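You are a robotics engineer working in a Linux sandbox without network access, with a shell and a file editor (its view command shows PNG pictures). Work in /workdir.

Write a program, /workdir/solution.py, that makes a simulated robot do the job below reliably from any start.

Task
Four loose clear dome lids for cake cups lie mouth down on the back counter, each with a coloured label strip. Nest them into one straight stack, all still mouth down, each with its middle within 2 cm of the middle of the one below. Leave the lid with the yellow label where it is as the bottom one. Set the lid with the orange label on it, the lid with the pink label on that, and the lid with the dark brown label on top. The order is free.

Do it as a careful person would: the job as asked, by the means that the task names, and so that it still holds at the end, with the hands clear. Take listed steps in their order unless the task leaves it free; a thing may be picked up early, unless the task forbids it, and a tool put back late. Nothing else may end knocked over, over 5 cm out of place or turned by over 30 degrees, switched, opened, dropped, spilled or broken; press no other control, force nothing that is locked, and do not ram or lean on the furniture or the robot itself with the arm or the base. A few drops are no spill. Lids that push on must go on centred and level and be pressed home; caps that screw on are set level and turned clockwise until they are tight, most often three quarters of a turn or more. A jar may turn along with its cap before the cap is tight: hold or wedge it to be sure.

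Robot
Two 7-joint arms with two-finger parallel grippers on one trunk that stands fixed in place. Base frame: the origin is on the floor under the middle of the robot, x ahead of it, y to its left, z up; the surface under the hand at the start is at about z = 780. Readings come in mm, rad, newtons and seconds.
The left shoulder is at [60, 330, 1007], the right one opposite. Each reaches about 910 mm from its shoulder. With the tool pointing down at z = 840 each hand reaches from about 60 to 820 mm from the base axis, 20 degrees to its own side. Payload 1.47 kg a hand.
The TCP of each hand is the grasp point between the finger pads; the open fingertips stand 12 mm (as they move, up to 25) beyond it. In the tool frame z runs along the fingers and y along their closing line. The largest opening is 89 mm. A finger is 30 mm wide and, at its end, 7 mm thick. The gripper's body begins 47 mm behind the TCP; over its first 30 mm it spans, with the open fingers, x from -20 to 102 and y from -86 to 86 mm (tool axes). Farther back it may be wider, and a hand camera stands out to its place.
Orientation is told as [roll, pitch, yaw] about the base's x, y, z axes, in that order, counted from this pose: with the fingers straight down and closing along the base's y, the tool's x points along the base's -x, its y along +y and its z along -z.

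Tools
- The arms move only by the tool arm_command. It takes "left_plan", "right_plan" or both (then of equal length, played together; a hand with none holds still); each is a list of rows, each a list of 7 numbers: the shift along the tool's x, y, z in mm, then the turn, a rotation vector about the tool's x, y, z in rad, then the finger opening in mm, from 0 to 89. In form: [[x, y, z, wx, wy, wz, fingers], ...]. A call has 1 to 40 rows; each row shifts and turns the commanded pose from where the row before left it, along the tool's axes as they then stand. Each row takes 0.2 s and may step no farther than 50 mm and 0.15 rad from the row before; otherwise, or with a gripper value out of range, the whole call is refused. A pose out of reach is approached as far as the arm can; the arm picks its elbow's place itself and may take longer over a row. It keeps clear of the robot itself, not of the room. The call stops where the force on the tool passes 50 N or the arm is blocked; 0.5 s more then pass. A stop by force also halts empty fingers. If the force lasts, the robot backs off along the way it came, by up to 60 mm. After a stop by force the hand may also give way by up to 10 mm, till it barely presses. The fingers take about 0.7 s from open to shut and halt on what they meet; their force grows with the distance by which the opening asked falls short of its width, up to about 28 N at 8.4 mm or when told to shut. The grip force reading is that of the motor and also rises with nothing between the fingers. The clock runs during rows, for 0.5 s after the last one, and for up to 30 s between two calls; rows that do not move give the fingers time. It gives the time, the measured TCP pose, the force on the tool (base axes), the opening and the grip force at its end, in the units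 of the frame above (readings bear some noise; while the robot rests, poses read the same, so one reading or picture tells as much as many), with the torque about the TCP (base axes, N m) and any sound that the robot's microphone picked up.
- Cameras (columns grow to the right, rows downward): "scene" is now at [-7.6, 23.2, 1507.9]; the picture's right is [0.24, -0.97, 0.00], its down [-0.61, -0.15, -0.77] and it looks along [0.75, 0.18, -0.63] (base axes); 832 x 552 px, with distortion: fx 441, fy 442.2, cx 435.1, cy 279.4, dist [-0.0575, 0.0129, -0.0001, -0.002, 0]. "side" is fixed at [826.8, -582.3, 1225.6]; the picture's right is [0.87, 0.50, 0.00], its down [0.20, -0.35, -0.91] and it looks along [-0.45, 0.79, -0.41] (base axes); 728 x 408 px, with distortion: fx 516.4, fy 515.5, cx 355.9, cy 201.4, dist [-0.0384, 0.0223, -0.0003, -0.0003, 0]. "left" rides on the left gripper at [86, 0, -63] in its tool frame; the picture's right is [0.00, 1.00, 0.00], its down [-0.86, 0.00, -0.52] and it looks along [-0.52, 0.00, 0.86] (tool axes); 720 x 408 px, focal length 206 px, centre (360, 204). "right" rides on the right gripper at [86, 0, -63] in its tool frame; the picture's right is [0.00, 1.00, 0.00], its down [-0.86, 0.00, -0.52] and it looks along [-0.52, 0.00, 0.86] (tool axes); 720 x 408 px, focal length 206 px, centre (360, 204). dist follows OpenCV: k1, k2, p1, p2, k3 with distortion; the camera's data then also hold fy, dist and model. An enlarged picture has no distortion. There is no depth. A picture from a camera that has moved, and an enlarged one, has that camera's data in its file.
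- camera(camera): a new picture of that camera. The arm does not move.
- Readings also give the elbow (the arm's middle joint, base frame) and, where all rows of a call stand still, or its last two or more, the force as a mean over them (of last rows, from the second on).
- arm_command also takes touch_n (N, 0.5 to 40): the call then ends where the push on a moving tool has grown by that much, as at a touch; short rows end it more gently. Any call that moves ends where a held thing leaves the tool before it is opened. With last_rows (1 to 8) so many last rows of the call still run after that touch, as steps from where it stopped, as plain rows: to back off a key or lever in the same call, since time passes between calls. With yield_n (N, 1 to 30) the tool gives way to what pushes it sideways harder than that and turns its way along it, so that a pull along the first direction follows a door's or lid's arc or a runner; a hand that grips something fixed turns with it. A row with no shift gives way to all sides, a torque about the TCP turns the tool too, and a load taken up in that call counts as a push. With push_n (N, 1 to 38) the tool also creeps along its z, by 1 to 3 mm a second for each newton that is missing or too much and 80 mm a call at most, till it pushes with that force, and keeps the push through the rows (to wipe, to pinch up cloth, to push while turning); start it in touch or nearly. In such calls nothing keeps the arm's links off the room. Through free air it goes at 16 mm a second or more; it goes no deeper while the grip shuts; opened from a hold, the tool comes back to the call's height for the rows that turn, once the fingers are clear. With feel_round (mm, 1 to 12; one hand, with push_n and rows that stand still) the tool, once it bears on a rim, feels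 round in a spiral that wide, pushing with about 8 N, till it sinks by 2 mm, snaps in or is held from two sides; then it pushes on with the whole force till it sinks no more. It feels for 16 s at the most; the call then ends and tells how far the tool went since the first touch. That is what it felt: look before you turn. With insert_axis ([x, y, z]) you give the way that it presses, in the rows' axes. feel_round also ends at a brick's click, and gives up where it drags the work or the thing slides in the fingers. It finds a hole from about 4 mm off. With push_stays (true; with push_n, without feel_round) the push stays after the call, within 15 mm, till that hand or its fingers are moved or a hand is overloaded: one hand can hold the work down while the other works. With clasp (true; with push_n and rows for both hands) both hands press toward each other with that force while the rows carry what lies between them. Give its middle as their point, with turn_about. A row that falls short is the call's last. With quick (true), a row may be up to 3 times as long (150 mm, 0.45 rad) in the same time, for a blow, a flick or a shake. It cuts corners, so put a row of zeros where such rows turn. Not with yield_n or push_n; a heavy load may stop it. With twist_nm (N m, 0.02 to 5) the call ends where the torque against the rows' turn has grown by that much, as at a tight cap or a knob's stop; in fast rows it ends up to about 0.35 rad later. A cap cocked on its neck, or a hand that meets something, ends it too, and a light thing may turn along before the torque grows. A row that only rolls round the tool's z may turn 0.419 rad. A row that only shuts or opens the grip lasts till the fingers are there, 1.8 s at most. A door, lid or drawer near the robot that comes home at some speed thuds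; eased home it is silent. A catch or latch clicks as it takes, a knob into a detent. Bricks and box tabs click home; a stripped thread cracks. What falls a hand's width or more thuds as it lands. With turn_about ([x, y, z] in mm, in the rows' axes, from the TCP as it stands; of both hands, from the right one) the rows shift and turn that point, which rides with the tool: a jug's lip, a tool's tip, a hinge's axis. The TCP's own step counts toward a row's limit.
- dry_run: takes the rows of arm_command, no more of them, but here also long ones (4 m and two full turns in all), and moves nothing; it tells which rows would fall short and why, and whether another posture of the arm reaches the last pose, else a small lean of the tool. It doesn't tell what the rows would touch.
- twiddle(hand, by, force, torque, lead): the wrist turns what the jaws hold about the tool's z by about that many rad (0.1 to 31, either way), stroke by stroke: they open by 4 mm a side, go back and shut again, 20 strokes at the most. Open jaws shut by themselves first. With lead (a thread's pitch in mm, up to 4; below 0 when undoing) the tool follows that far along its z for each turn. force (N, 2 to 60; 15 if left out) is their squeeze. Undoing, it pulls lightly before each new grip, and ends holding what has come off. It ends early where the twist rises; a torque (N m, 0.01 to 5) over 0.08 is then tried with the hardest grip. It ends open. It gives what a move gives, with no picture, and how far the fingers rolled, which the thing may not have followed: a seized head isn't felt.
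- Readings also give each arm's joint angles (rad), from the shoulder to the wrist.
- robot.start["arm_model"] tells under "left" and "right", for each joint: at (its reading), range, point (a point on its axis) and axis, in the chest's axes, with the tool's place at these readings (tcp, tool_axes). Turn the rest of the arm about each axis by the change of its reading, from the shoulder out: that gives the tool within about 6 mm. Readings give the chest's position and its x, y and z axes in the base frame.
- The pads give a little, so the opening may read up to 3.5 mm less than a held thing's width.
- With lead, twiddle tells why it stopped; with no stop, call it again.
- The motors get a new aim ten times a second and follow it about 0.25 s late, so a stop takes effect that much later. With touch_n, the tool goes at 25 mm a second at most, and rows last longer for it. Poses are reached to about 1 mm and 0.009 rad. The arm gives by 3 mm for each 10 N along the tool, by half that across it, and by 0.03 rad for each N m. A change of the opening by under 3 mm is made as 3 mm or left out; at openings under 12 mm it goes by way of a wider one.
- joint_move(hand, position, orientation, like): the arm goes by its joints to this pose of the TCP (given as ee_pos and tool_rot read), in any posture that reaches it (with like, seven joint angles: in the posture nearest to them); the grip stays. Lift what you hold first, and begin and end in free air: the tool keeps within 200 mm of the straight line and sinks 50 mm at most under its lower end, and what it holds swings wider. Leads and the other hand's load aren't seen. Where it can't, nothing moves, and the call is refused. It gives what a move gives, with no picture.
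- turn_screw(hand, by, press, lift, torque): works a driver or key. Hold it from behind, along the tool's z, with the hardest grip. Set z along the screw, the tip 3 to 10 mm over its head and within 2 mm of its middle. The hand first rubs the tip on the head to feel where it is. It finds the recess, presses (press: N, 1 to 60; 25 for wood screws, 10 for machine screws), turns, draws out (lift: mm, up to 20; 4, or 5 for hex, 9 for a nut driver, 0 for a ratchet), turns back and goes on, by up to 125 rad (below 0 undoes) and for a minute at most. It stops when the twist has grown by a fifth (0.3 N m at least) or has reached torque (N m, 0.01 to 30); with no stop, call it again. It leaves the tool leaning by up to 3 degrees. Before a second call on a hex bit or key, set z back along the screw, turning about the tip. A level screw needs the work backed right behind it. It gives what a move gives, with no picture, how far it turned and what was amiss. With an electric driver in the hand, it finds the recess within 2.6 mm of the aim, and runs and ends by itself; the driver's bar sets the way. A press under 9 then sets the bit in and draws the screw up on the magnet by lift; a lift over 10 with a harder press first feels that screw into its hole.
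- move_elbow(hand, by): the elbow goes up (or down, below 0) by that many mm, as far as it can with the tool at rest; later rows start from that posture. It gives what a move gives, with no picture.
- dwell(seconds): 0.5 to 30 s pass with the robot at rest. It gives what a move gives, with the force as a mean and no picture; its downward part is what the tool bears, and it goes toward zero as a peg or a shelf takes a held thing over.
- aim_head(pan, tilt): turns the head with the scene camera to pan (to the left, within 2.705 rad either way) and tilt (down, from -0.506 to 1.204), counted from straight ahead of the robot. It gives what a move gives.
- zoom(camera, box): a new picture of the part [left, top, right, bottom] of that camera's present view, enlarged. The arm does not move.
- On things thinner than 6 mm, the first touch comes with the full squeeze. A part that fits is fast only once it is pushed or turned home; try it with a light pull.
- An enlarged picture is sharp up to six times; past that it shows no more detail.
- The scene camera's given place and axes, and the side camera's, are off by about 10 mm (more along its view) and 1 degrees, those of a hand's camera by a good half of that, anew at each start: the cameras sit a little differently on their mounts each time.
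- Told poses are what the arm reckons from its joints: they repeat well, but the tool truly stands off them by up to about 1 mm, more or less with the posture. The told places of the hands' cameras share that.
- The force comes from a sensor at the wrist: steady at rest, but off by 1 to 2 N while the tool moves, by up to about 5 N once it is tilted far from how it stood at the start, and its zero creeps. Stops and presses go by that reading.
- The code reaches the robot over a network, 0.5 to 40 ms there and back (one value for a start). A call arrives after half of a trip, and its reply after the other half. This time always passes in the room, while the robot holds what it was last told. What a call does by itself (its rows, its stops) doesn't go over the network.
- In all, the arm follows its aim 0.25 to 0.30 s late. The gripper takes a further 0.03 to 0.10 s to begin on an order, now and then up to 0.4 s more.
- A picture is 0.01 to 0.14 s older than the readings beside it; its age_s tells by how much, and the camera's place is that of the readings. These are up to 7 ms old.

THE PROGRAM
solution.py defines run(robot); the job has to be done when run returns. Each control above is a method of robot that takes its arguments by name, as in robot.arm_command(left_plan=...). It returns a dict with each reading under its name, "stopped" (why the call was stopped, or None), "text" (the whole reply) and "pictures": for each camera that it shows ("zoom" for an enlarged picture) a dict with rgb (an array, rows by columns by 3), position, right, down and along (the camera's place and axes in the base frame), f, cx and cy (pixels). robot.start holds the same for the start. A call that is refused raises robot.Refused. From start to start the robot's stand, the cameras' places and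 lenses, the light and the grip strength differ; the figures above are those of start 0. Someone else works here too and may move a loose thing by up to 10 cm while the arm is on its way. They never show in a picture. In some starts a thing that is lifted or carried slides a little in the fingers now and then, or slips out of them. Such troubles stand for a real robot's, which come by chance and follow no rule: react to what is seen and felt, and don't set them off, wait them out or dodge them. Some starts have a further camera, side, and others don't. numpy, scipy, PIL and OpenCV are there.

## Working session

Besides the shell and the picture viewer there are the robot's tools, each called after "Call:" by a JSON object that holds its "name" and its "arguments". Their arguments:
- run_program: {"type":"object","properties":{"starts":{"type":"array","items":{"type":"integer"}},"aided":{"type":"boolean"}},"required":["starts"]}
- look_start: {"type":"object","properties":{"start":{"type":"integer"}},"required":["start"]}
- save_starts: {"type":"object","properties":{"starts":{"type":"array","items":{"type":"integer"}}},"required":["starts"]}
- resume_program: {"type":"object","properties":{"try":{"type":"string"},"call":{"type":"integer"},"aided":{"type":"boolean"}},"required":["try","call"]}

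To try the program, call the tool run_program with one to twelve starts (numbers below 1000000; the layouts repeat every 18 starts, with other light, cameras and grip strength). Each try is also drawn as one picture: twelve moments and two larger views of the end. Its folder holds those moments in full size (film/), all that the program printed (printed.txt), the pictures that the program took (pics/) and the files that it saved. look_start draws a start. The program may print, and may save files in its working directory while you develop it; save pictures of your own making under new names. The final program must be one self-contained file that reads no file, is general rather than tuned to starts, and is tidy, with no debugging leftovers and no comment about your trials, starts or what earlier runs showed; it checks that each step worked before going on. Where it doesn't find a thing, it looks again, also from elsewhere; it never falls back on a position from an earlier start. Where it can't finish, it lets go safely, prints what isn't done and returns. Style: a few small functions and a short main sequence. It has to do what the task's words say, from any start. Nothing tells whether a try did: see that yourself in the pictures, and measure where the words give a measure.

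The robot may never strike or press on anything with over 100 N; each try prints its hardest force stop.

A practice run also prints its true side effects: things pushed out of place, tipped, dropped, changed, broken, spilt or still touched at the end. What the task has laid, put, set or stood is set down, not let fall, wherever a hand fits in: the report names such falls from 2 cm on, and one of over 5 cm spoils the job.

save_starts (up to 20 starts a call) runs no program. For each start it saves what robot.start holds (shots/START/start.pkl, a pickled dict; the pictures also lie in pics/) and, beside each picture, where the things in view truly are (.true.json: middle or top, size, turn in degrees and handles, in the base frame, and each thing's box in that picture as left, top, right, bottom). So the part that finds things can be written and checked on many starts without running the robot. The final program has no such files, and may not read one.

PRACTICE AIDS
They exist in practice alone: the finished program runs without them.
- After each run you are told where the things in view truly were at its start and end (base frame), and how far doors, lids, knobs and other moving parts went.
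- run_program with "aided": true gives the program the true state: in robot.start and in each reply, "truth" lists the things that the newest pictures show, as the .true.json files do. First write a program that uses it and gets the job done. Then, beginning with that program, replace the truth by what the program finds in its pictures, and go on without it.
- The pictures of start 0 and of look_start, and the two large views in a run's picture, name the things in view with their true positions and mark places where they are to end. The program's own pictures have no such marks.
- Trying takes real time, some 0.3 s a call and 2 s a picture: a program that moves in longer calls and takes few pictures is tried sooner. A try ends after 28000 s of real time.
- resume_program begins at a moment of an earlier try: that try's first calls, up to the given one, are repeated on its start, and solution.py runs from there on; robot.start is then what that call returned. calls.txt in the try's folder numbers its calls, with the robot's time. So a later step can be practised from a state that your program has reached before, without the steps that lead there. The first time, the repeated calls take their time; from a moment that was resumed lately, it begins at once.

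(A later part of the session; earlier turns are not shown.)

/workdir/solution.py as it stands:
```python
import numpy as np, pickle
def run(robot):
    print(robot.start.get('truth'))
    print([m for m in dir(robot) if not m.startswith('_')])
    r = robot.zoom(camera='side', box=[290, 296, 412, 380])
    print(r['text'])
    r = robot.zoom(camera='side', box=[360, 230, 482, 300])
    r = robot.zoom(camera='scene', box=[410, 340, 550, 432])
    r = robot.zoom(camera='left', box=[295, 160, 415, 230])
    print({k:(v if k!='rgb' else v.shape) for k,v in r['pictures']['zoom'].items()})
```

View /workdir/runs/002_start0/pics/001_zoom.png

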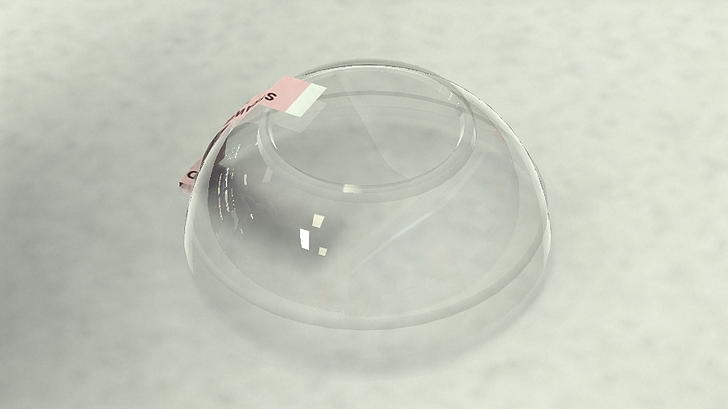

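View /workdir/runs/002_start0/pics/003_zoom.png

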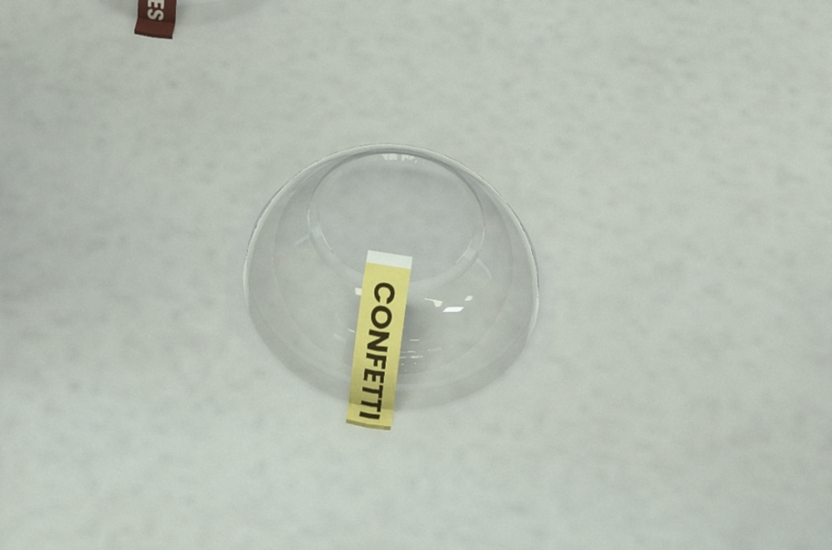

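View /workdir/runs/002_start0/pics/004_zoom.png

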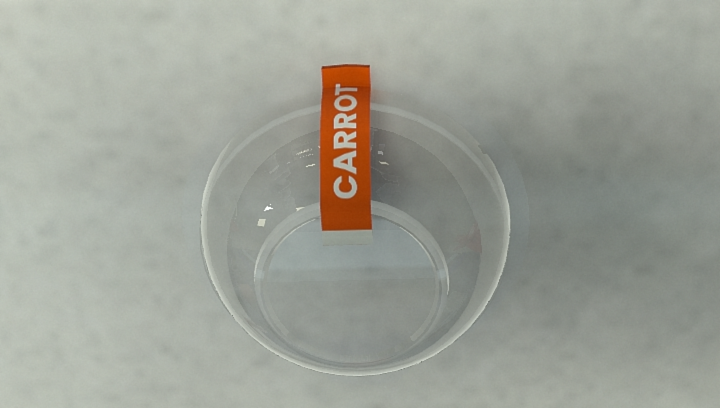

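```bash
mkdir -p /workdir/dev; cd /workdir; cat > dev/lib.py <<'EOF'
import numpy as np, pickle, time
from scipy.spatial.transform import Rotation as Rot
R0 = np.diag([-1.0, 1.0, -1.0])
def rmat(rpy): return Rot.from_euler('xyz', rpy).as_matrix() @ R0
class Arm:
    def __init__(s, robot, hand):
        s.robot, s.hand = robot, hand
        s.last = robot.start
        s.open = min(89.0, robot.start[hand + '_opening'])
    @property
    def pos(s): return np.array(s.last[s.hand + '_ee_pos'])
    @property
    def R(s): return rmat(s.last[s.hand + '_tool_rot'])
    def rows(s, pos, R=None, opening=None, step=40.0, turn=0.12):
        p0, Ra = s.pos, s.R
        R = Ra if R is None else R
        if opening is not None: s.open = opening
        rv = Rot.from_matrix(Ra.T @ R).as_rotvec()
        d = np.asarray(pos, float) - p0
        n = int(max(1, np.ceil(np.linalg.norm(d) / step), np.ceil(np.linalg.norm(rv) / turn)))
        out = []
        for i in range(n):
            Ri = Ra @ Rot.from_rotvec(rv * i / n).as_matrix()
            out.append([*map(float, Ri.T @ d / n), *map(float, rv / n), float(s.open)])
        return out
    def send(s, rows, **kw):
        for i in range(0, len(rows), 40):
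            s.last = s.robot.arm_command(**{s.hand + '_plan': rows[i:i + 40]}, **kw)
            if s.last['stopped']: break
        return s.last
    def go(s, pos, R=None, opening=None, step=40.0, **kw):
        return s.send(s.rows(pos, R, opening, step), **kw)
    def grip(s, o, n=1, **kw):
        s.open = o
        return s.send([[0, 0, 0, 0, 0, 0, float(o)]] * n, **kw)
    def show(s, tag='', name=None):
        r = s.last; h = s.hand
        t = [(o['name'][:5], o['centre'], o['tilt'], o['yaw'], o['foot_top_z']) for o in r.get('truth', []) if 'lid' in o['name'] and (name is None or name in o['name'])]
        print(tag, 't', r['time'], r[h + '_ee_pos'], r[h + '_tool_rot'], 'F', r[h + '_ft_force'], 'op', r[h + '_opening'], 'gf', r[h + '_grip_force'], r['stopped'], t)
def truth(r, name):
    for o in r['truth']:
        if name in o['name']: return np.array(o['centre'])
EOF
cat > dev/t1.py <<'EOF'
def run(robot):
    L = Arm(robot, 'left')
    c = truth(robot.start, 'carrot')
    r = L.go([400, c[1], 900], rmat([0, -0.8, 0]))
    print(r['text'], list(r['pictures']))
    L.show()
    r = L.go([400, c[1], 840], rmat([0, -0.8, 0]))
    L.show()
    r = robot.zoom(camera='left', box=[290, 180, 430, 260])
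    r = L.go([400, c[1], 900], rmat([0, -0.8, 0]))
    r = L.go([c[0], c[1], 950], rmat([0, 0, 0]))
    r = L.go([c[0], c[1], 880], rmat([0, 0, 0]))
    L.show()
    r = robot.zoom(camera='left', box=[240, 130, 480, 266])
    r = L.go([c[0]+86, c[1], 880], rmat([0, 0, 0]))
    r = robot.zoom(camera='left', box=[200, 0, 520, 181])
    L.show()
EOF
cat dev/lib.py dev/t1.py > solution.py
```

```text
(no output)
```

Call:
{"name": "run_program", "arguments": {"starts": [0], "aided": true}}

```text
start 0: the program ran to its end; ended at 8 s after 9 calls; force stops 0; side effects: none; picture: runs/003_start0/film.png
truly, at the start (base frame, mm): carrot dome lid middle [538.0, 284.0, 798.0], turned -88.0 degrees; confetti dome lid middle [546.0, 84.0, 798.0], turned -88.0 degrees; strawberries and cream dome lid middle [553.0, -116.0, 798.0], turned -88.0 degrees; smores dome lid middle [692.0, 190.0, 798.0], turned -88.0 degrees; top back counter drawer middle [624.0, 418.0, 674.0], slid to 0.0 (shut 0.0, open 475.0)
truly, at the end (base frame, mm): carrot dome lid middle [538.0, 284.0, 798.0], turned -88.0 degrees; confetti dome lid middle [546.0, 84.0, 798.0], turned -88.0 degrees; strawberries and cream dome lid middle [553.0, -116.0, 798.0], turned -88.0 degrees; smores dome lid middle [692.0, 190.0, 798.0], turned -88.0 degrees; top back counter drawer middle [624.0, 418.0, 674.0], slid to 0.0 (shut 0.0, open 475.0); dotted jumbo gift mug middle [888.0, 286.0, 948.0], turned -123.0 degrees; dotted jumbo gift mug middle [898.0, 452.0, 948.0], turned -73.0 degrees; upper middle back counter drawer middle [624.0, 418.0, 555.0], slid to 0.0 (shut 0.0, open 475.0); dotted jumbo gift mug middle [904.0, 46.0, 948.0], turned -98.0 degrees; dotted jumbo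 gift mug middle [880.0, 620.0, 948.0], turned -108.0 degrees
truly, parts that move: top back counter drawer slides from 0 (shut) to 475 (open) mm: 0 at the start, 0 to 0 on the way, 0 at the end; upper middle back counter drawer slides from 0 (shut) to 475 (open) mm: 0 at the start, 0 to 0 on the way, 0 at the end
time: 2.1
left_ee_pos: [399.7, 284.0, 900.2]
left_tool_rot: [0.0, -0.798, -0.005]
left_ft_force: [0.5, 0.9, 0.4]
left_torque: [-0.04, 0.05, -0.13]
left_opening: 88.7
left_grip_force: 0.1
left_joint angles: [0.93, -1.187, -1.082, 3.067, -1.883, 0.824, -1.829]
left_elbow: [-59.9, 568.1, 1139.0]
right_ee_pos: [376.9, -105.5, 1075.9]
right_tool_rot: [0.0, 0.0, 0.002]
right_ft_force: [0.0, -0.4, 0.2]
right_torque: [0.06, 0.0, 0.0]
right_opening: 88.7
right_grip_force: 0.0
right_joint angles: [0.939, -0.319, -0.269, 2.04, -0.084, 1.41, -2.447]
right_elbow: [44.9, -374.0, 1301.1]
left joints allow a turn about the tool's z of: [3.142, -5.236]
chest position: [-0.0, 0.0, 1006.9]
chest axes: [[1.0, 0.0001, 0.0], [-0.0001, 1.0, 0.0], [0.0, 0.0, 1.0]]
head pan, tilt: [0.241, 0.684] []
 t 2.1 [399.7, 284.0, 900.2] [0.0, -0.798, -0.005] F [0.5, 0.9, 0.4] op 88.7 gf 0.1 None [('carro', [538.0, 284.0, 798.0], 0, -88.0, [780.0, 817.0]), ('confe', [546.0, 84.0, 798.0], 0, -88.0, [780.0, 817.0]), ('straw', [553.0, -116.0, 798.0], 0, -88.0, [780.0, 817.0]), ('smore', [692.0, 190.0, 798.0], 0, -88.0, [780.0, 817.0])]
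 t 3.0 [400.7, 284.4, 839.5] [0.002, -0.806, 0.005] F [0.3, 0.1, 0.2] op 88.7 gf 0.1 None [('carro', [538.0, 284.0, 798.0], 0, -88.0, [780.0, 817.0]), ('confe', [546.0, 84.0, 798.0], 0, -88.0, [780.0, 817.0]), ('straw', [553.0, -116.0, 798.0], 0, -88.0, [780.0, 817.0]), ('smore', [692.0, 190.0, 798.0], 0, -88.0, [780.0, 817.0])]
 t 7.0 [537.8, 285.0, 879.2] [0.004, 0.0, 0.0] F [0.4, 0.5, 0.2] op 88.7 gf 0.0 None [('carro', [538.0, 284.0, 798.0], 0, -88.0, [780.0, 817.0]), ('confe', [546.0, 84.0, 798.0], 0, -88.0, [780.0, 817.0]), ('straw', [553.0, -116.0, 798.0], 0, -88.0, [780.0, 817.0]), ('smore', [692.0, 190.0, 798.0], 0, -88.0, [780.0, 817.0])]
 t 8.2 [624.3, 283.6, 880.1] [0.002, 0.002, 0.0] F [0.1, 0.1, 0.3] op 88.7 gf 0.0 None [('carro', [538.0, 284.0, 798.0], 0, -88.0, [780.0, 817.0]), ('confe', [546.0, 84.0, 798.0], 0, -88.0, [780.0, 817.0]), ('straw', [553.0, -116.0, 798.0], 0, -88.0, [780.0, 817.0]), ('smore', [692.0, 190.0, 798.0], 0, -88.0, [780.0, 817.0])]
```

```bash
cd /workdir; ls runs/003_start0/pics; cat runs/003_start0/pics/*zoom.json
```

```text
000_left.json
000_left.png
000_right.json
000_right.png
000_scene.json
000_scene.png
000_side.json
000_side.png
003_zoom.json
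003_zoom.png
008_zoom.json
008_zoom.png
010_zoom.json
010_zoom.png
{"position": [296.3, 284.3, 821.8], "right": [-0.0052, 1.0, 0.002], "down": [0.22, -0.0008, 0.9755], "along": [0.9755, 0.0055, -0.22], "f": 1050.1, "cx": 360.0, "cy": 122.4, "age_s": 0.029}{"position": [452.7, 285.1, 942.0], "right": [-0.0008, 1.0, 0.0041], "down": [0.8557, -0.0014, 0.5175], "along": [0.5175, 0.0039, -0.8557], "f": 617.7, "cx": 360.0, "cy": 222.0, "age_s": 0.023}{"position": [539.2, 284.0, 943.3], "right": [-0.0004, 1.0, 0.0034], "down": [0.8572, -0.0015, 0.515], "along": [0.515, 0.0031, -0.8572], "f": 463.3, "cx": 360.0, "cy": 459.0, "age_s": 0.04}
```

View /workdir/runs/003_start0/pics/003_zoom.png

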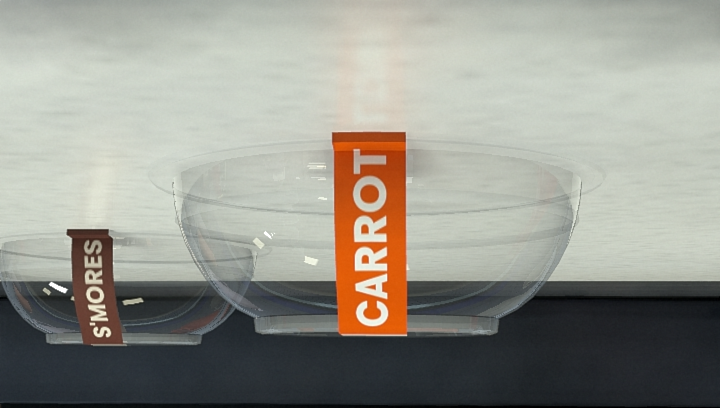

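View /workdir/runs/003_start0/pics/008_zoom.png

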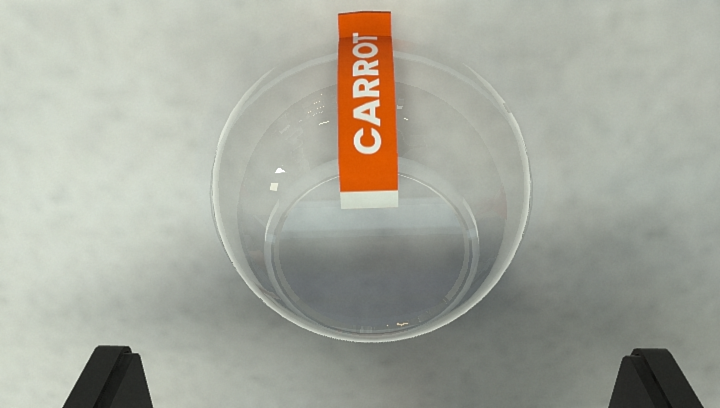

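View /workdir/runs/003_start0/pics/010_zoom.png

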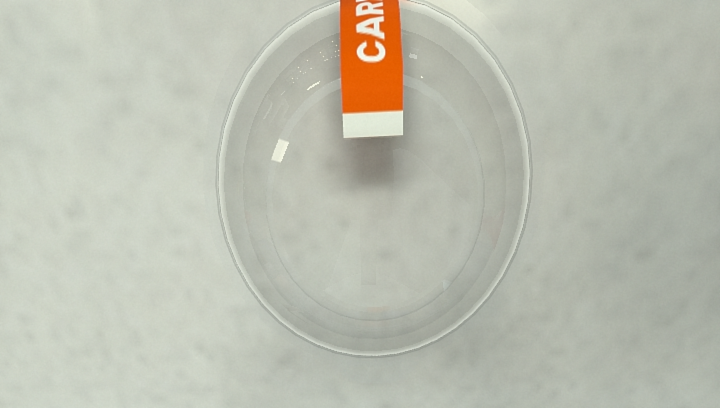

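```bash
cd /workdir; cat > dev/t2.py <<'EOF'
def run(robot):
    L = Arm(robot, 'left')
    c = truth(robot.start, 'carrot')
    Rd = rmat([0, 0, 0])
    L.go([c[0], c[1]+150, 900], Rd)
    for o in (89, 70, 55, 20):
        L.go([c[0], c[1]+150, 815], Rd, opening=o); L.grip(o)
        L.go([c[0], c[1]+150, 785], Rd, step=2, touch_n=3); L.show(f'table {o}', 'carrot')
        L.last = robot.dwell(seconds=0.5); L.show('   dwell', 'carrot')
    L.go([c[0], c[1]+150, 900], Rd)
    L.go([c[0], c[1], 900], Rd)
    for o in (20, 45, 52, 58, 64, 70, 76, 82, 89):
        c = truth(L.last, 'carrot')
        L.go([c[0], c[1], 850], Rd); L.go([c[0], c[1], 850], Rd); L.grip(o)
        L.go([c[0], c[1], 795], Rd, step=2, touch_n=2); L.show(f'lid {o}', 'carrot')
        L.last = robot.dwell(seconds=0.5); L.show('   dwell', 'carrot')
        L.go([*L.pos[:2], 850], Rd)
EOF
cat dev/lib.py dev/t2.py > solution.py
```

```text
(no output)
```

Call:
{"name": "run_program", "arguments": {"starts": [0], "aided": true}}

```text
start 0: the program ran to its end; ended at 90 s after 73 calls; force stops 0; side effects: cup carrot/cap is still touched; picture: runs/004_start0/film.png
truly, at the start (base frame, mm): carrot dome lid middle [538.0, 284.0, 798.0], turned -88.0 degrees; confetti dome lid middle [546.0, 84.0, 798.0], turned -88.0 degrees; strawberries and cream dome lid middle [553.0, -116.0, 798.0], turned -88.0 degrees; smores dome lid middle [692.0, 190.0, 798.0], turned -88.0 degrees; top back counter drawer middle [624.0, 418.0, 674.0], slid to 0.0 (shut 0.0, open 475.0)
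truly, at the end (base frame, mm): carrot dome lid middle [538.0, 291.0, 839.0], turned -88.0 degrees; confetti dome lid middle [546.0, 84.0, 798.0], turned -88.0 degrees; strawberries and cream dome lid middle [553.0, -116.0, 798.0], turned -88.0 degrees; smores dome lid middle [692.0, 190.0, 798.0], turned -88.0 degrees; top back counter drawer middle [624.0, 418.0, 674.0], slid to 0.0 (shut 0.0, open 475.0); upper middle back counter drawer middle [624.0, 418.0, 555.0], slid to 0.0 (shut 0.0, open 475.0); dotted jumbo gift mug middle [888.0, 286.0, 948.0], turned -123.0 degrees; dotted jumbo gift mug middle [898.0, 452.0, 948.0], turned -73.0 degrees; lower middle back counter drawer middle [624.0, 418.0, 435.0], slid to 0.0 (shut 0.0, open 475.0); dotted jumbo gift mug middle [904.0, 46.0, 948.0], turned -98.0 degrees
truly, parts that move: top back counter drawer slides from 0 (shut) to 475 (open) mm: 0 at the start, 0 to 0 on the way, 0 at the end; upper middle back counter drawer slides from 0 (shut) to 475 (open) mm: 0 at the start, 0 to 0 on the way, 0 at the end; lower middle back counter drawer slides from 0 (shut) to 475 (open) mm: 0 at the start, 0 to 0 on the way, 0 at the end
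l t 50.1 [538.6, 283.7, 836.8] [0.004, -0.002, -0.002] F [0.2, -0.1, -0.3] op 58.0 gf 0.0 None [('carro', [538.0, 284.0, 799.0], 0, -88.0, [781.0, 818.0])]
lid 64 t 55.5 [538.9, 283.8, 837.3] [-0.007, 0.003, 0.0] F [0.4, 0.1, 0.3] op 63.9 gf 0.1 stopped in row 8 (left hand): the force on the tool changed by as much as was asked; the commanded pose now lies on the row's line, as far along as the tool got [('carro', [539.0, 290.0, 798.0], 0, -89.0, [780.0, 817.0])]
   dwell t 56.5 [539.0, 283.7, 837.4] [-0.007, 0.003, 0.0] F [0.4, -0.2, 0.1] op 63.9 gf 0.0 None [('carro', [539.0, 290.0, 798.0], 0, -89.0, [780.0, 817.0])]
lid 70 t 63.0 [539.4, 289.6, 826.7] [0.0, 0.005, 0.0] F [0.1, 0.4, 1.1] op 70.0 gf 0.5 stopped in row 15 (left hand): the force on the tool changed by as much as was asked; the commanded pose now lies on the row's line, as far along as the tool got [('carro', [539.0, 290.0, 798.0], 0, -89.0, [780.0, 817.0])]
   dwell t 64.0 [539.2, 290.8, 826.8] [0.0, 0.005, 0.0] F [0.2, 0.2, 0.8] op 70.0 gf 0.2 None [('carro', [539.0, 291.0, 798.0], 0, -89.0, [780.0, 817.0])]
lid 76 t 70.8 [540.0, 290.3, 822.0] [0.002, -0.002, 0.0] F [0.1, 0.1, 1.0] op 76.0 gf 0.3 stopped in row 16 (left hand): the force on the tool changed by as much as was asked; the commanded pose now lies on the row's line, as far along as the tool got [('carro', [539.0, 291.0, 798.0], 0, -89.0, [780.0, 817.0])]
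   dwell t 71.8 [540.1, 290.3, 822.1] [0.002, -0.002, 0.0] F [0.2, -0.1, 0.4] op 76.0 gf 0.4 None [('carro', [539.0, 291.0, 798.0], 0, -89.0, [780.0, 817.0])]
lid 82 t 79.3 [539.5, 291.0, 817.2] [-0.003, 0.002, 0.0] F [0.3, 0.2, 0.3] op 81.9 gf 0.2 stopped in row 19 (left hand): the force on the tool changed by as much as was asked; the commanded pose now lies on the row's line, as far along as the tool got [('carro', [538.0, 291.0, 798.0], 0, -89.0, [780.0, 817.0])]
   dwell t 80.3 [539.6, 291.1, 817.3] [-0.002, 0.002, 0.0] F [0.3, 0.3, 0.0] op 81.9 gf 0.1 None [('carro', [538.0, 291.0, 798.0], 0, -89.0, [780.0, 817.0])]
lid 89 t 88.4 [537.9, 290.9, 809.6] [0.0, 0.002, 0.0] F [0.5, 0.4, 0.5] op 88.7 gf 0.4 stopped in row 22 (left hand): the force on the tool changed by as much as was asked; the commanded pose now lies on the row's line, as far along as the tool got [('carro', [539.0, 291.0, 798.0], 0, -88.0, [780.0, 817.0])]
   dwell t 89.5 [538.0, 290.8, 809.8] [0.0, 0.002, 0.0] F [0.4, 0.6, 0.6] op 89.2 gf 0.1 None [('carro', [539.0, 291.0, 799.0], 0, -88.0, [780.0, 817.0])]
```

```bash
cd /workdir; cut -c1-330 runs/004_start0/printed.txt | sed 's/stopped in row.*tool got/STOP/'
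```

```text
table 89 t 7.2 [538.1, 434.6, 792.6] [-0.002, -0.007, 0.0] F [0.3, -0.1, 0.6] op 88.7 gf 0.3 STOP [('carro', [538.0, 284.0, 798.0], 0, -88.0, [780.0, 817.0])]
   dwell t 8.2 [538.1, 434.7, 792.6] [-0.002, -0.007, 0.0] F [0.3, 0.0, 0.5] op 88.7 gf 0.2 None [('carro', [538.0, 284.0, 798.0], 0, -88.0, [780.0, 817.0])]
table 70 t 12.2 [537.9, 433.3, 799.1] [-0.002, 0.002, 0.0] F [-0.1, -0.1, 0.7] op 69.5 gf 0.2 STOP [('carro', [538.0, 284.0, 798.0], 0, -88.0, [780.0, 817.0])]
   dwell t 13.2 [538.0, 433.4, 799.1] [-0.002, 0.002, 0.0] F [-0.3, 0.1, 0.5] op 69.5 gf 0.2 None [('carro', [538.0, 284.0, 798.0], 0, -88.0, [780.0, 817.0])]
table 55 t 17.4 [538.1, 433.7, 802.2] [-0.002, 0.002, 0.0] F [0.2, 0.1, 0.7] op 54.7 gf 0.0 STOP [('carro', [538.0, 284.0, 798.0], 0, -88.0, [780.0, 817.0])]
   dwell t 18.4 [538.3, 433.9, 802.2] [-0.002, 0.002, 0.0] F [0.3, 0.0, 0.7] op 54.7 gf 0.1 None [('carro', [538.0, 284.0, 798.0], 0, -88.0, [780.0, 817.0])]
table 20 t 22.3 [538.1, 434.2, 805.4] [0.002, -0.005, 0.0] F [0.2, 0.2, 0.6] op 19.6 gf 0.0 STOP [('carro', [538.0, 284.0, 798.0], 0, -88.0, [780.0, 817.0])]
   dwell t 23.3 [538.1, 434.2, 805.5] [0.002, -0.005, 0.0] F [0.2, 0.0, 0.5] op 19.6 gf 0.0 None [('carro', [538.0, 284.0, 798.0], 0, -88.0, [780.0, 817.0])]
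lid 20 t 30.1 [538.9, 283.3, 841.8] [0.002, 0.002, 0.002] F [0.4, 0.4, 0.6] op 19.6 gf 0.1 STOP [('carro', [538.0, 284.0, 798.0], 0, -88.0, [780.0, 817.0])]
   dwell t 31.1 [538.5, 284.2, 842.3] [0.002, 0.002, 0.002] F [0.3, 0.2, 0.4] op 19.6 gf 0.0 None [('carro', [538.0, 284.0, 798.0], 0, -88.0, [780.0, 817.0])]
lid 45 t 36.5 [537.9, 283.4, 840.2] [0.002, 0.002, -0.007] F [0.1, 0.0, 0.2] op 44.9 gf 0.0 STOP [('carro', [538.0, 284.0, 798.0], 0, -88.0, [780.0, 817.0])]
   dwell t 37.5 [538.1, 283.5, 840.5] [0.002, 0.002, -0.007] F [0.1, 0.1, 0.5] op 44.9 gf 0.0 None [('carro', [538.0, 284.0, 798.0], 0, -88.0, [780.0, 817.0])]
lid 52 t 42.6 [538.1, 284.2, 839.2] [-0.007, 0.0, 0.002] F [0.0, -0.2, 0.0] op 51.7 gf 0.1 STOP [('carro', [538.0, 284.0, 798.0], 0, -88.0, [780.0, 817.0])]
   dwell t 43.7 [538.1, 284.2, 839.6] [-0.007, 0.0, 0.002] F [0.1, -0.1, 0.2] op 51.7 gf 0.6 None [('carro', [538.0, 284.0, 798.0], 0, -88.0, [780.0, 817.0])]
lid 58 t 49.0 [538.5, 283.7, 836.7] [0.002, -0.002, -0.002] F [0.3, 0.0, -0.3] op 58.0 gf 0.4 STOP [('carro', [538.0, 284.0, 799.0], 0, -88.0, [781.0, 818.0])]
   dwell t 50.1 [538.6, 283.7, 836.8] [0.004, -0.002, -0.002] F [0.2, -0.1, -0.3] op 58.0 gf 0.0 None [('carro', [538.0, 284.0, 799.0], 0, -88.0, [781.0, 818.0])]
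lid 64 t 55.5 [538.9, 283.8, 837.3] [-0.007, 0.003, 0.0] F [0.4, 0.1, 0.3] op 63.9 gf 0.1 STOP [('carro', [539.0, 290.0, 798.0], 0, -89.0, [780.0, 817.0])]
   dwell t 56.5 [539.0, 283.7, 837.4] [-0.007, 0.003, 0.0] F [0.4, -0.2, 0.1] op 63.9 gf 0.0 None [('carro', [539.0, 290.0, 798.0], 0, -89.0, [780.0, 817.0])]
lid 70 t 63.0 [539.4, 289.6, 826.7] [0.0, 0.005, 0.0] F [0.1, 0.4, 1.1] op 70.0 gf 0.5 STOP [('carro', [539.0, 290.0, 798.0], 0, -89.0, [780.0, 817.0])]
   dwell t 64.0 [539.2, 290.8, 826.8] [0.0, 0.005, 0.0] F [0.2, 0.2, 0.8] op 70.0 gf 0.2 None [('carro', [539.0, 291.0, 798.0], 0, -89.0, [780.0, 817.0])]
lid 76 t 70.8 [540.0, 290.3, 822.0] [0.002, -0.002, 0.0] F [0.1, 0.1, 1.0] op 76.0 gf 0.3 STOP [('carro', [539.0, 291.0, 798.0], 0, -89.0, [780.0, 817.0])]
   dwell t 71.8 [540.1, 290.3, 822.1] [0.002, -0.002, 0.0] F [0.2, -0.1, 0.4] op 76.0 gf 0.4 None [('carro', [539.0, 291.0, 798.0], 0, -89.0, [780.0, 817.0])]
lid 82 t 79.3 [539.5, 291.0, 817.2] [-0.003, 0.002, 0.0] F [0.3, 0.2, 0.3] op 81.9 gf 0.2 STOP [('carro', [538.0, 291.0, 798.0], 0, -89.0, [780.0, 817.0])]
   dwell t 80.3 [539.6, 291.1, 817.3] [-0.002, 0.002, 0.0] F [0.3, 0.3, 0.0] op 81.9 gf 0.1 None [('carro', [538.0, 291.0, 798.0], 0, -89.0, [780.0, 817.0])]
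lid 89 t 88.4 [537.9, 290.9, 809.6] [0.0, 0.002, 0.0] F [0.5, 0.4, 0.5] op 88.7 gf 0.4 STOP [('carro', [539.0, 291.0, 798.0], 0, -88.0, [780.0, 817.0])]
   dwell t 89.5 [538.0, 290.8, 809.8] [0.0, 0.002, 0.0] F [0.4, 0.6, 0.6] op 89.2 gf 0.1 None [('carro', [539.0, 291.0, 799.0], 0, -88.0, [780.0, 817.0])]
```

View /workdir/runs/004_start0/film.png

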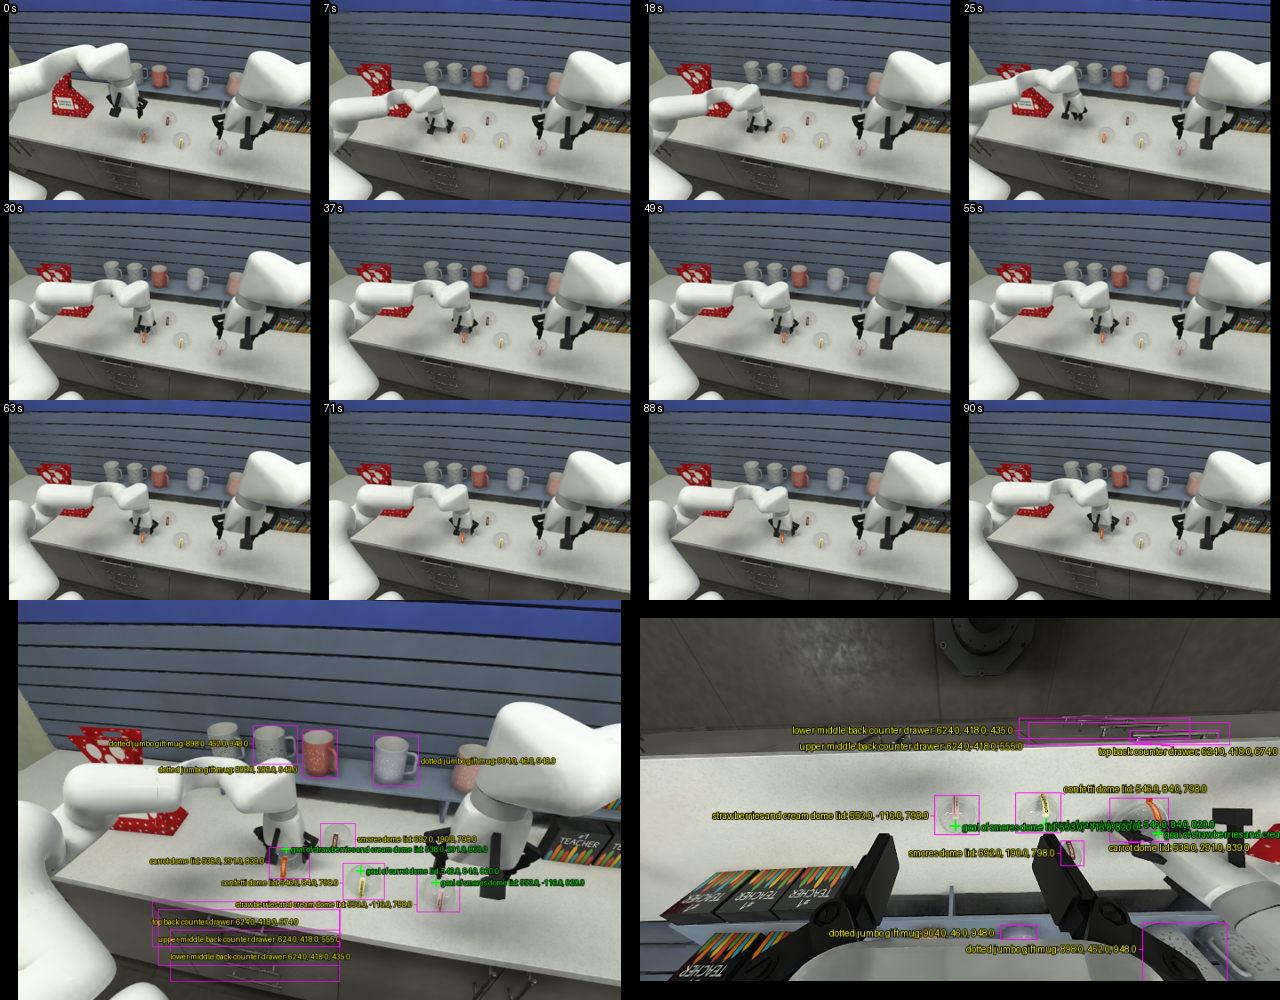

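```bash
cd /workdir; cat > dev/t3.py <<'EOF'
def tip(w):
    y = 35.465 - (89 - w) / 2
    return 12.5 + np.sqrt(55.0**2 - y * y) - 42.04
def run(robot):
    L = Arm(robot, 'left'); Rt = Arm(robot, 'right')
    Rd = rmat([0, 0, 0])
    Rt.go([377, -300, 1075], Rd)
    for k, (A, name) in enumerate([(L, 'carrot'), (Rt, 'straw'), (L, 'smores')]):
        A.last = robot.dwell(seconds=0.5)
        c = truth(robot.start, name); b = truth(robot.start, 'confetti')
        A.go([c[0], c[1], 900], Rd, opening=72)
        A.go([c[0], c[1], 850], Rd)
        z = 813 + tip(57)
        A.go([c[0], c[1], z], Rd, step=5); A.show('down', name)
        for o in (66, 62, 58, 55, 52):
            A.grip(o); A.show(f'grip {o}', name)
        A.go([c[0], c[1], z + 20], Rd, step=10); A.show('lift', name)
        robot.camera(camera=A.hand)
        A.go([c[0], c[1], z + 75], Rd, step=20); A.show('lift', name)
        A.go([b[0], b[1], z + 75], Rd, step=30); A.show('over', name)
        robot.camera(camera=A.hand)
        A.go([b[0], b[1], z], Rd, step=3, touch_n=2.5); A.show('set')
        robot.zoom(camera='side', box=[352, 225, 474, 300])
        A.grip(70); A.show('open')
        A.go([b[0], b[1], 930], Rd); A.show('up')
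        robot.zoom(camera='side', box=[352, 225, 474, 300])
        A.go([420, 280 if A is L else -280, 1000], Rd)
EOF
cat dev/lib.py dev/t3.py > solution.py
```

```text
(no output)
```

Call:
{"name": "run_program", "arguments": {"starts": [0], "aided": true}}

```text
start 0: the program ran to its end; ended at 70 s after 61 calls; force stops 0; side effects: none; picture: runs/005_start0/film.png
truly, at the start (base frame, mm): carrot dome lid middle [538.0, 284.0, 798.0], turned -88.0 degrees; confetti dome lid middle [546.0, 84.0, 798.0], turned -88.0 degrees; strawberries and cream dome lid middle [553.0, -116.0, 798.0], turned -88.0 degrees; smores dome lid middle [692.0, 190.0, 798.0], turned -88.0 degrees; top back counter drawer middle [624.0, 418.0, 674.0], slid to 0.0 (shut 0.0, open 475.0)
truly, at the end (base frame, mm): carrot dome lid middle [546.0, 85.0, 812.0], turned -88.0 degrees; confetti dome lid middle [546.0, 85.0, 798.0], turned -88.0 degrees; strawberries and cream dome lid middle [546.0, 85.0, 825.0], turned -88.0 degrees; smores dome lid middle [546.0, 85.0, 839.0], turned -88.0 degrees; top back counter drawer middle [624.0, 418.0, 674.0], slid to 0.0 (shut 0.0, open 475.0); teacher gift box middle [766.0, -489.0, 842.0], turned -88.0 degrees
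truly, parts that move: top back counter drawer slides from 0 (shut) to 475 (open) mm: 0 at the start, 0 to 0 on the way, 0 at the end; upper middle back counter drawer slides from 0 (shut) to 475 (open) mm: 0 at the start, 0 to 0 on the way, 0 at the end; lower middle back counter drawer slides from 0 (shut) to 475 (open) mm: 0 at the start, 0 to 0 on the way, 0 at the end; left gift cupboard door turns from 0 (shut) to 94 (open) degrees: 0 at the start, 0 to 0 on the way, 0 at the end
-0.004] F [0.6, 0.2, 0.3] op 70.4 gf 0.0 None [('smore', [692.0, 190.0, 798.0], 0, -88.0, [780.0, 817.0])]
grip 66 t 54.9 [692.4, 189.7, 835.4] [0.002, 0.0, -0.004] F [0.4, 0.0, -0.1] op 66.5 gf 0.0 None [('smore', [692.0, 190.0, 798.0], 0, -88.0, [780.0, 817.0])]
grip 62 t 55.9 [692.5, 189.7, 835.4] [0.002, 0.0, -0.004] F [0.3, 0.2, 0.1] op 62.4 gf 0.0 None [('smore', [692.0, 190.0, 798.0], 0, -88.0, [780.0, 817.0])]
grip 58 t 56.8 [692.5, 189.7, 835.4] [0.002, 0.0, -0.004] F [0.3, 0.2, 0.0] op 58.5 gf 0.2 None [('smore', [692.0, 190.0, 798.0], 0, -88.0, [780.0, 817.0])]
grip 55 t 57.5 [692.5, 189.7, 835.8] [0.002, 0.0, -0.004] F [0.0, 0.3, 0.8] op 55.9 gf 2.1 None [('smore', [692.0, 190.0, 798.0], 0, -88.0, [780.0, 817.0])]
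grip 52 t 58.5 [692.4, 189.5, 836.1] [0.002, 0.0, -0.004] F [-0.3, 0.4, 2.1] op 53.6 gf 3.4 None [('smore', [692.0, 190.0, 798.0], 0, -88.0, [780.0, 817.0])]
lift t 59.4 [691.6, 190.2, 854.0] [0.002, 0.0, -0.004] F [0.5, 0.3, -0.2] op 53.2 gf 3.6 None [('smore', [691.0, 190.0, 816.0], 0, -88.0, [798.0, 835.0])]
lift t 60.5 [692.0, 189.5, 909.1] [0.0, 0.0, 0.005] F [0.4, 0.3, -0.6] op 53.2 gf 2.6 None [('smore', [692.0, 190.0, 872.0], 0, -87.0, [853.0, 890.0])]
over t 62.5 [546.2, 84.7, 910.5] [0.0, 0.003, -0.002] F [0.2, 0.5, -0.4] op 53.2 gf 2.6 None [('smore', [546.0, 85.0, 873.0], 0, -88.0, [854.0, 891.0])]
set t 65.8 [547.0, 84.4, 878.4] [0.0, 0.005, -0.002] F [0.3, 0.6, 0.7] op 55.9 gf 9.4 stopped in row 14 (left hand): the force on the tool changed by as much as was asked; the commanded pose now lies on the row's line, as far along as the tool got [('carro', [546.0, 85.0, 812.0], 0, -88.0, [793.0, 830.0]), ('confe', [546.0, 85.0, 798.0], 0, -88.0, [780.0, 817.0]), ('straw', [546.0, 85.0, 825.0], 0, -88.0, [806.0, 843.0]), ('smore', [546.0, 85.0, 841.0], 0, -88.0, [823.0, 860.0])]
open t 66.7 [546.6, 84.4, 878.8] [0.0, 0.005, -0.002] F [0.2, 0.0, 0.1] op 70.0 gf 0.0 None [('carro', [546.0, 85.0, 812.0], 0, -88.0, [793.0, 830.0]), ('confe', [546.0, 85.0, 798.0], 0, -88.0, [780.0, 817.0]), ('straw', [546.0, 85.0, 825.0], 0, -88.0, [807.0, 844.0]), ('smore', [546.0, 85.0, 839.0], 0, -88.0, [820.0, 858.0])]
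up t 67.6 [545.7, 85.2, 929.9] [-0.007, -0.007, -0.002] F [0.5, 0.4, -0.2] op 70.0 gf 0.0 None [('carro', [546.0, 85.0, 812.0], 0, -88.0, [793.0, 830.0]), ('confe', [546.0, 85.0, 798.0], 0, -88.0, [780.0, 817.0]), ('straw', [546.0, 85.0, 825.0], 0, -88.0, [807.0, 844.0]), ('smore', [546.0, 85.0, 839.0], 0, -88.0, [820.0, 857.0])]
```

```bash
cd /workdir; cut -c1-420 runs/005_start0/printed.txt | sed 's/stopped in row.*tool got/STOP/' | head -26; ls runs/005_start0/pics | grep png
```

```text
down t 6.5 [538.2, 284.1, 835.2] [0.005, 0.0, 0.0] F [0.3, 0.3, 0.2] op 72.1 gf 0.1 None [('carro', [538.0, 284.0, 798.0], 0, -88.0, [780.0, 817.0])]
grip 66 t 7.5 [538.3, 284.1, 835.2] [0.005, 0.0, 0.0] F [0.2, 0.3, 0.0] op 66.0 gf 0.0 None [('carro', [538.0, 284.0, 798.0], 0, -88.0, [780.0, 817.0])]
grip 62 t 8.7 [538.3, 284.1, 835.2] [0.005, 0.0, 0.0] F [0.2, 0.2, 0.1] op 62.1 gf 0.0 None [('carro', [538.0, 284.0, 798.0], 0, -88.0, [780.0, 817.0])]
grip 58 t 10.0 [538.3, 284.1, 835.3] [0.005, 0.0, 0.0] F [0.3, 0.4, 0.3] op 58.0 gf 0.2 None [('carro', [538.0, 285.0, 798.0], 0, -88.0, [780.0, 817.0])]
grip 55 t 10.9 [538.3, 284.1, 835.7] [0.004, 0.0, 0.0] F [0.3, 0.6, 1.0] op 55.9 gf 2.7 None [('carro', [539.0, 285.0, 799.0], 0, -88.0, [780.0, 817.0])]
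grip 52 t 11.8 [538.5, 284.3, 835.9] [0.004, 0.0, 0.0] F [0.4, 0.5, 1.2] op 54.1 gf 4.9 None [('carro', [539.0, 285.0, 799.0], 1, -88.0, [779.0, 818.0])]
lift t 12.8 [537.6, 284.9, 854.4] [0.004, 0.0, 0.0] F [0.2, 0.3, -0.2] op 53.6 gf 3.8 None [('carro', [538.0, 285.0, 817.0], 0, -88.0, [798.0, 836.0])]
lift t 14.1 [537.6, 283.0, 910.2] [-0.004, -0.003, 0.0] F [0.5, 0.0, -0.3] op 53.6 gf 3.7 None [('carro', [538.0, 283.0, 873.0], 1, -88.0, [853.0, 892.0])]
over t 16.0 [546.9, 85.2, 910.3] [-0.003, 0.0, 0.004] F [0.7, 0.2, -0.1] op 53.6 gf 3.6 None [('carro', [547.0, 85.0, 873.0], 1, -88.0, [853.0, 892.0])]
set t 20.6 [546.5, 84.7, 856.7] [0.0, 0.0, 0.0] F [0.3, 0.0, 0.0] op 53.6 gf 4.2 STOP [('carro', [546.0, 85.0, 819.0], 1, -88.0, [800.0, 839.0]), ('confe', [546.0, 85.0, 798.0], 0, -88.0, [780.0, 817.0]), ('straw', [553.0, -116.0, 798.0], 0, -88.0, [780.0, 817.0]
open t 21.6 [546.5, 84.6, 856.7] [0.0, 0.0, 0.0] F [0.5, -0.2, 0.1] op 70.4 gf 0.0 None [('carro', [546.0, 85.0, 813.0], 0, -88.0, [794.0, 831.0]), ('confe', [546.0, 85.0, 798.0], 0, -88.0, [780.0, 817.0]), ('straw', [553.0, -116.0, 798.0], 0, -88.0, [780.0, 817.0]), ('smore', [692.0, 190.0, 798.0], 0, -88.0, [780.0, 817.0])]
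up t 22.5 [545.7, 84.9, 930.0] [0.0, -0.002, 0.002] F [0.6, 0.6, -0.3] op 70.4 gf 0.0 None [('carro', [546.0, 85.0, 812.0], 0, -88.0, [793.0, 831.0]), ('confe', [546.0, 85.0, 798.0], 0, -88.0, [780.0, 817.0]), ('straw', [553.0, -116.0, 798.0], 0, -88.0, [780.0, 817.0]), ('smore', [692.0, 190.0, 798.0], 0, -88.0, [780.0, 817.0])]
down t 29.7 [552.5, -116.5, 834.1] [0.0, 0.0, 0.0] F [-0.4, -0.1, 0.0] op 72.1 gf 0.0 None [('straw', [553.0, -116.0, 798.0], 0, -88.0, [780.0, 817.0])]
grip 66 t 30.6 [552.3, -116.6, 835.3] [0.0, 0.0, 0.0] F [-0.1, 0.2, 0.1] op 66.0 gf 0.1 None [('straw', [553.0, -116.0, 798.0], 0, -88.0, [780.0, 817.0])]
grip 62 t 31.3 [552.3, -116.6, 835.3] [0.0, 0.0, 0.0] F [-0.1, 0.1, 0.0] op 62.1 gf 0.0 None [('straw', [553.0, -116.0, 798.0], 0, -88.0, [780.0, 817.0])]
grip 58 t 32.6 [552.3, -116.6, 835.3] [0.0, 0.0, 0.0] F [-0.1, 0.4, 0.0] op 58.0 gf 0.0 None [('straw', [553.0, -117.0, 798.0], 0, -88.0, [780.0, 817.0])]
grip 55 t 33.3 [552.3, -116.6, 835.7] [0.0, 0.0, 0.0] F [-0.4, 0.2, 0.9] op 55.9 gf 3.0 None [('straw', [553.0, -117.0, 798.0], 0, -88.0, [780.0, 817.0])]
grip 52 t 34.2 [552.5, -116.7, 836.0] [0.0, 0.0, 0.0] F [-0.9, 0.0, 3.3] op 53.6 gf 4.0 None [('straw', [553.0, -117.0, 798.0], 0, -88.0, [780.0, 817.0])]
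lift t 35.2 [552.9, -115.7, 853.5] [0.0, 0.0, 0.0] F [-0.2, 0.1, -0.1] op 53.2 gf 3.3 None [('straw', [553.0, -116.0, 816.0], 0, -88.0, [797.0, 834.0])]
lift t 36.3 [552.6, -115.9, 909.9] [0.0, 0.0, 0.0] F [-0.3, -0.3, -0.4] op 53.2 gf 3.4 None [('straw', [553.0, -116.0, 873.0], 0, -88.0, [854.0, 891.0])]
over t 38.3 [546.4, 84.2, 910.3] [-0.002, 0.0, 0.0] F [0.3, 0.2, -0.2] op 53.2 gf 3.4 None [('straw', [547.0, 84.0, 873.0], 0, -88.0, [854.0, 891.0])]
set t 42.6 [546.9, 83.9, 865.5] [0.002, -0.004, 0.0] F [-0.1, 0.2, 1.4] op 55.6 gf 9.0 STOP [('carro', [548.0, 84.0, 811.0], 0, -88.0, [793.0, 830.0]), ('confe', [548.0, 84.0, 798.0], 0, -88.0, [780.0, 817.0]), ('straw', [548.0, 84.0, 828.0], 1, -88.0, [809.0, 8
open t 44.4 [546.6, 83.7, 865.6] [0.002, -0.002, 0.0] F [0.0, 0.0, -0.1] op 69.5 gf 0.0 None [('carro', [547.0, 84.0, 812.0], 0, -88.0, [793.0, 830.0]), ('confe', [547.0, 84.0, 798.0], 0, -88.0, [780.0, 817.0]), ('straw', [547.0, 84.0, 826.0], 0, -88.0, [807.0, 844.0]), ('smore', [692.0, 190.0, 798.0], 0, -88.0, [780.0, 817.0])]
up t 45.5 [545.8, 84.5, 929.5] [0.004, -0.004, 0.001] F [-0.1, 0.2, 0.4] op 69.5 gf 0.0 None [('carro', [547.0, 84.0, 812.0], 0, -88.0, [793.0, 830.0]), ('confe', [547.0, 84.0, 798.0], 0, -88.0, [780.0, 817.0]), ('straw', [547.0, 84.0, 825.0], 0, -88.0, [807.0, 844.0]), ('smore', [692.0, 190.0, 798.0], 0, -88.0, [780.0, 817.0])]
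down t 54.0 [692.6, 190.0, 835.4] [0.002, 0.0, -0.004] F [0.6, 0.2, 0.3] op 70.4 gf 0.0 None [('smore', [692.0, 190.0, 798.0], 0, -88.0, [780.0, 817.0])]
grip 66 t 54.9 [692.4, 189.7, 835.4] [0.002, 0.0, -0.004] F [0.4, 0.0, -0.1] op 66.5 gf 0.0 None [('smore', [692.0, 190.0, 798.0], 0, -88.0, [780.0, 817.0])]
000_left.png
000_right.png
000_scene.png
000_side.png
014_left.png
018_left.png
020_zoom.png
024_zoom.png
038_right.png
041_right.png
044_zoom.png
047_zoom.png
062_left.png
065_left.png
068_zoom.png
071_zoom.png
```

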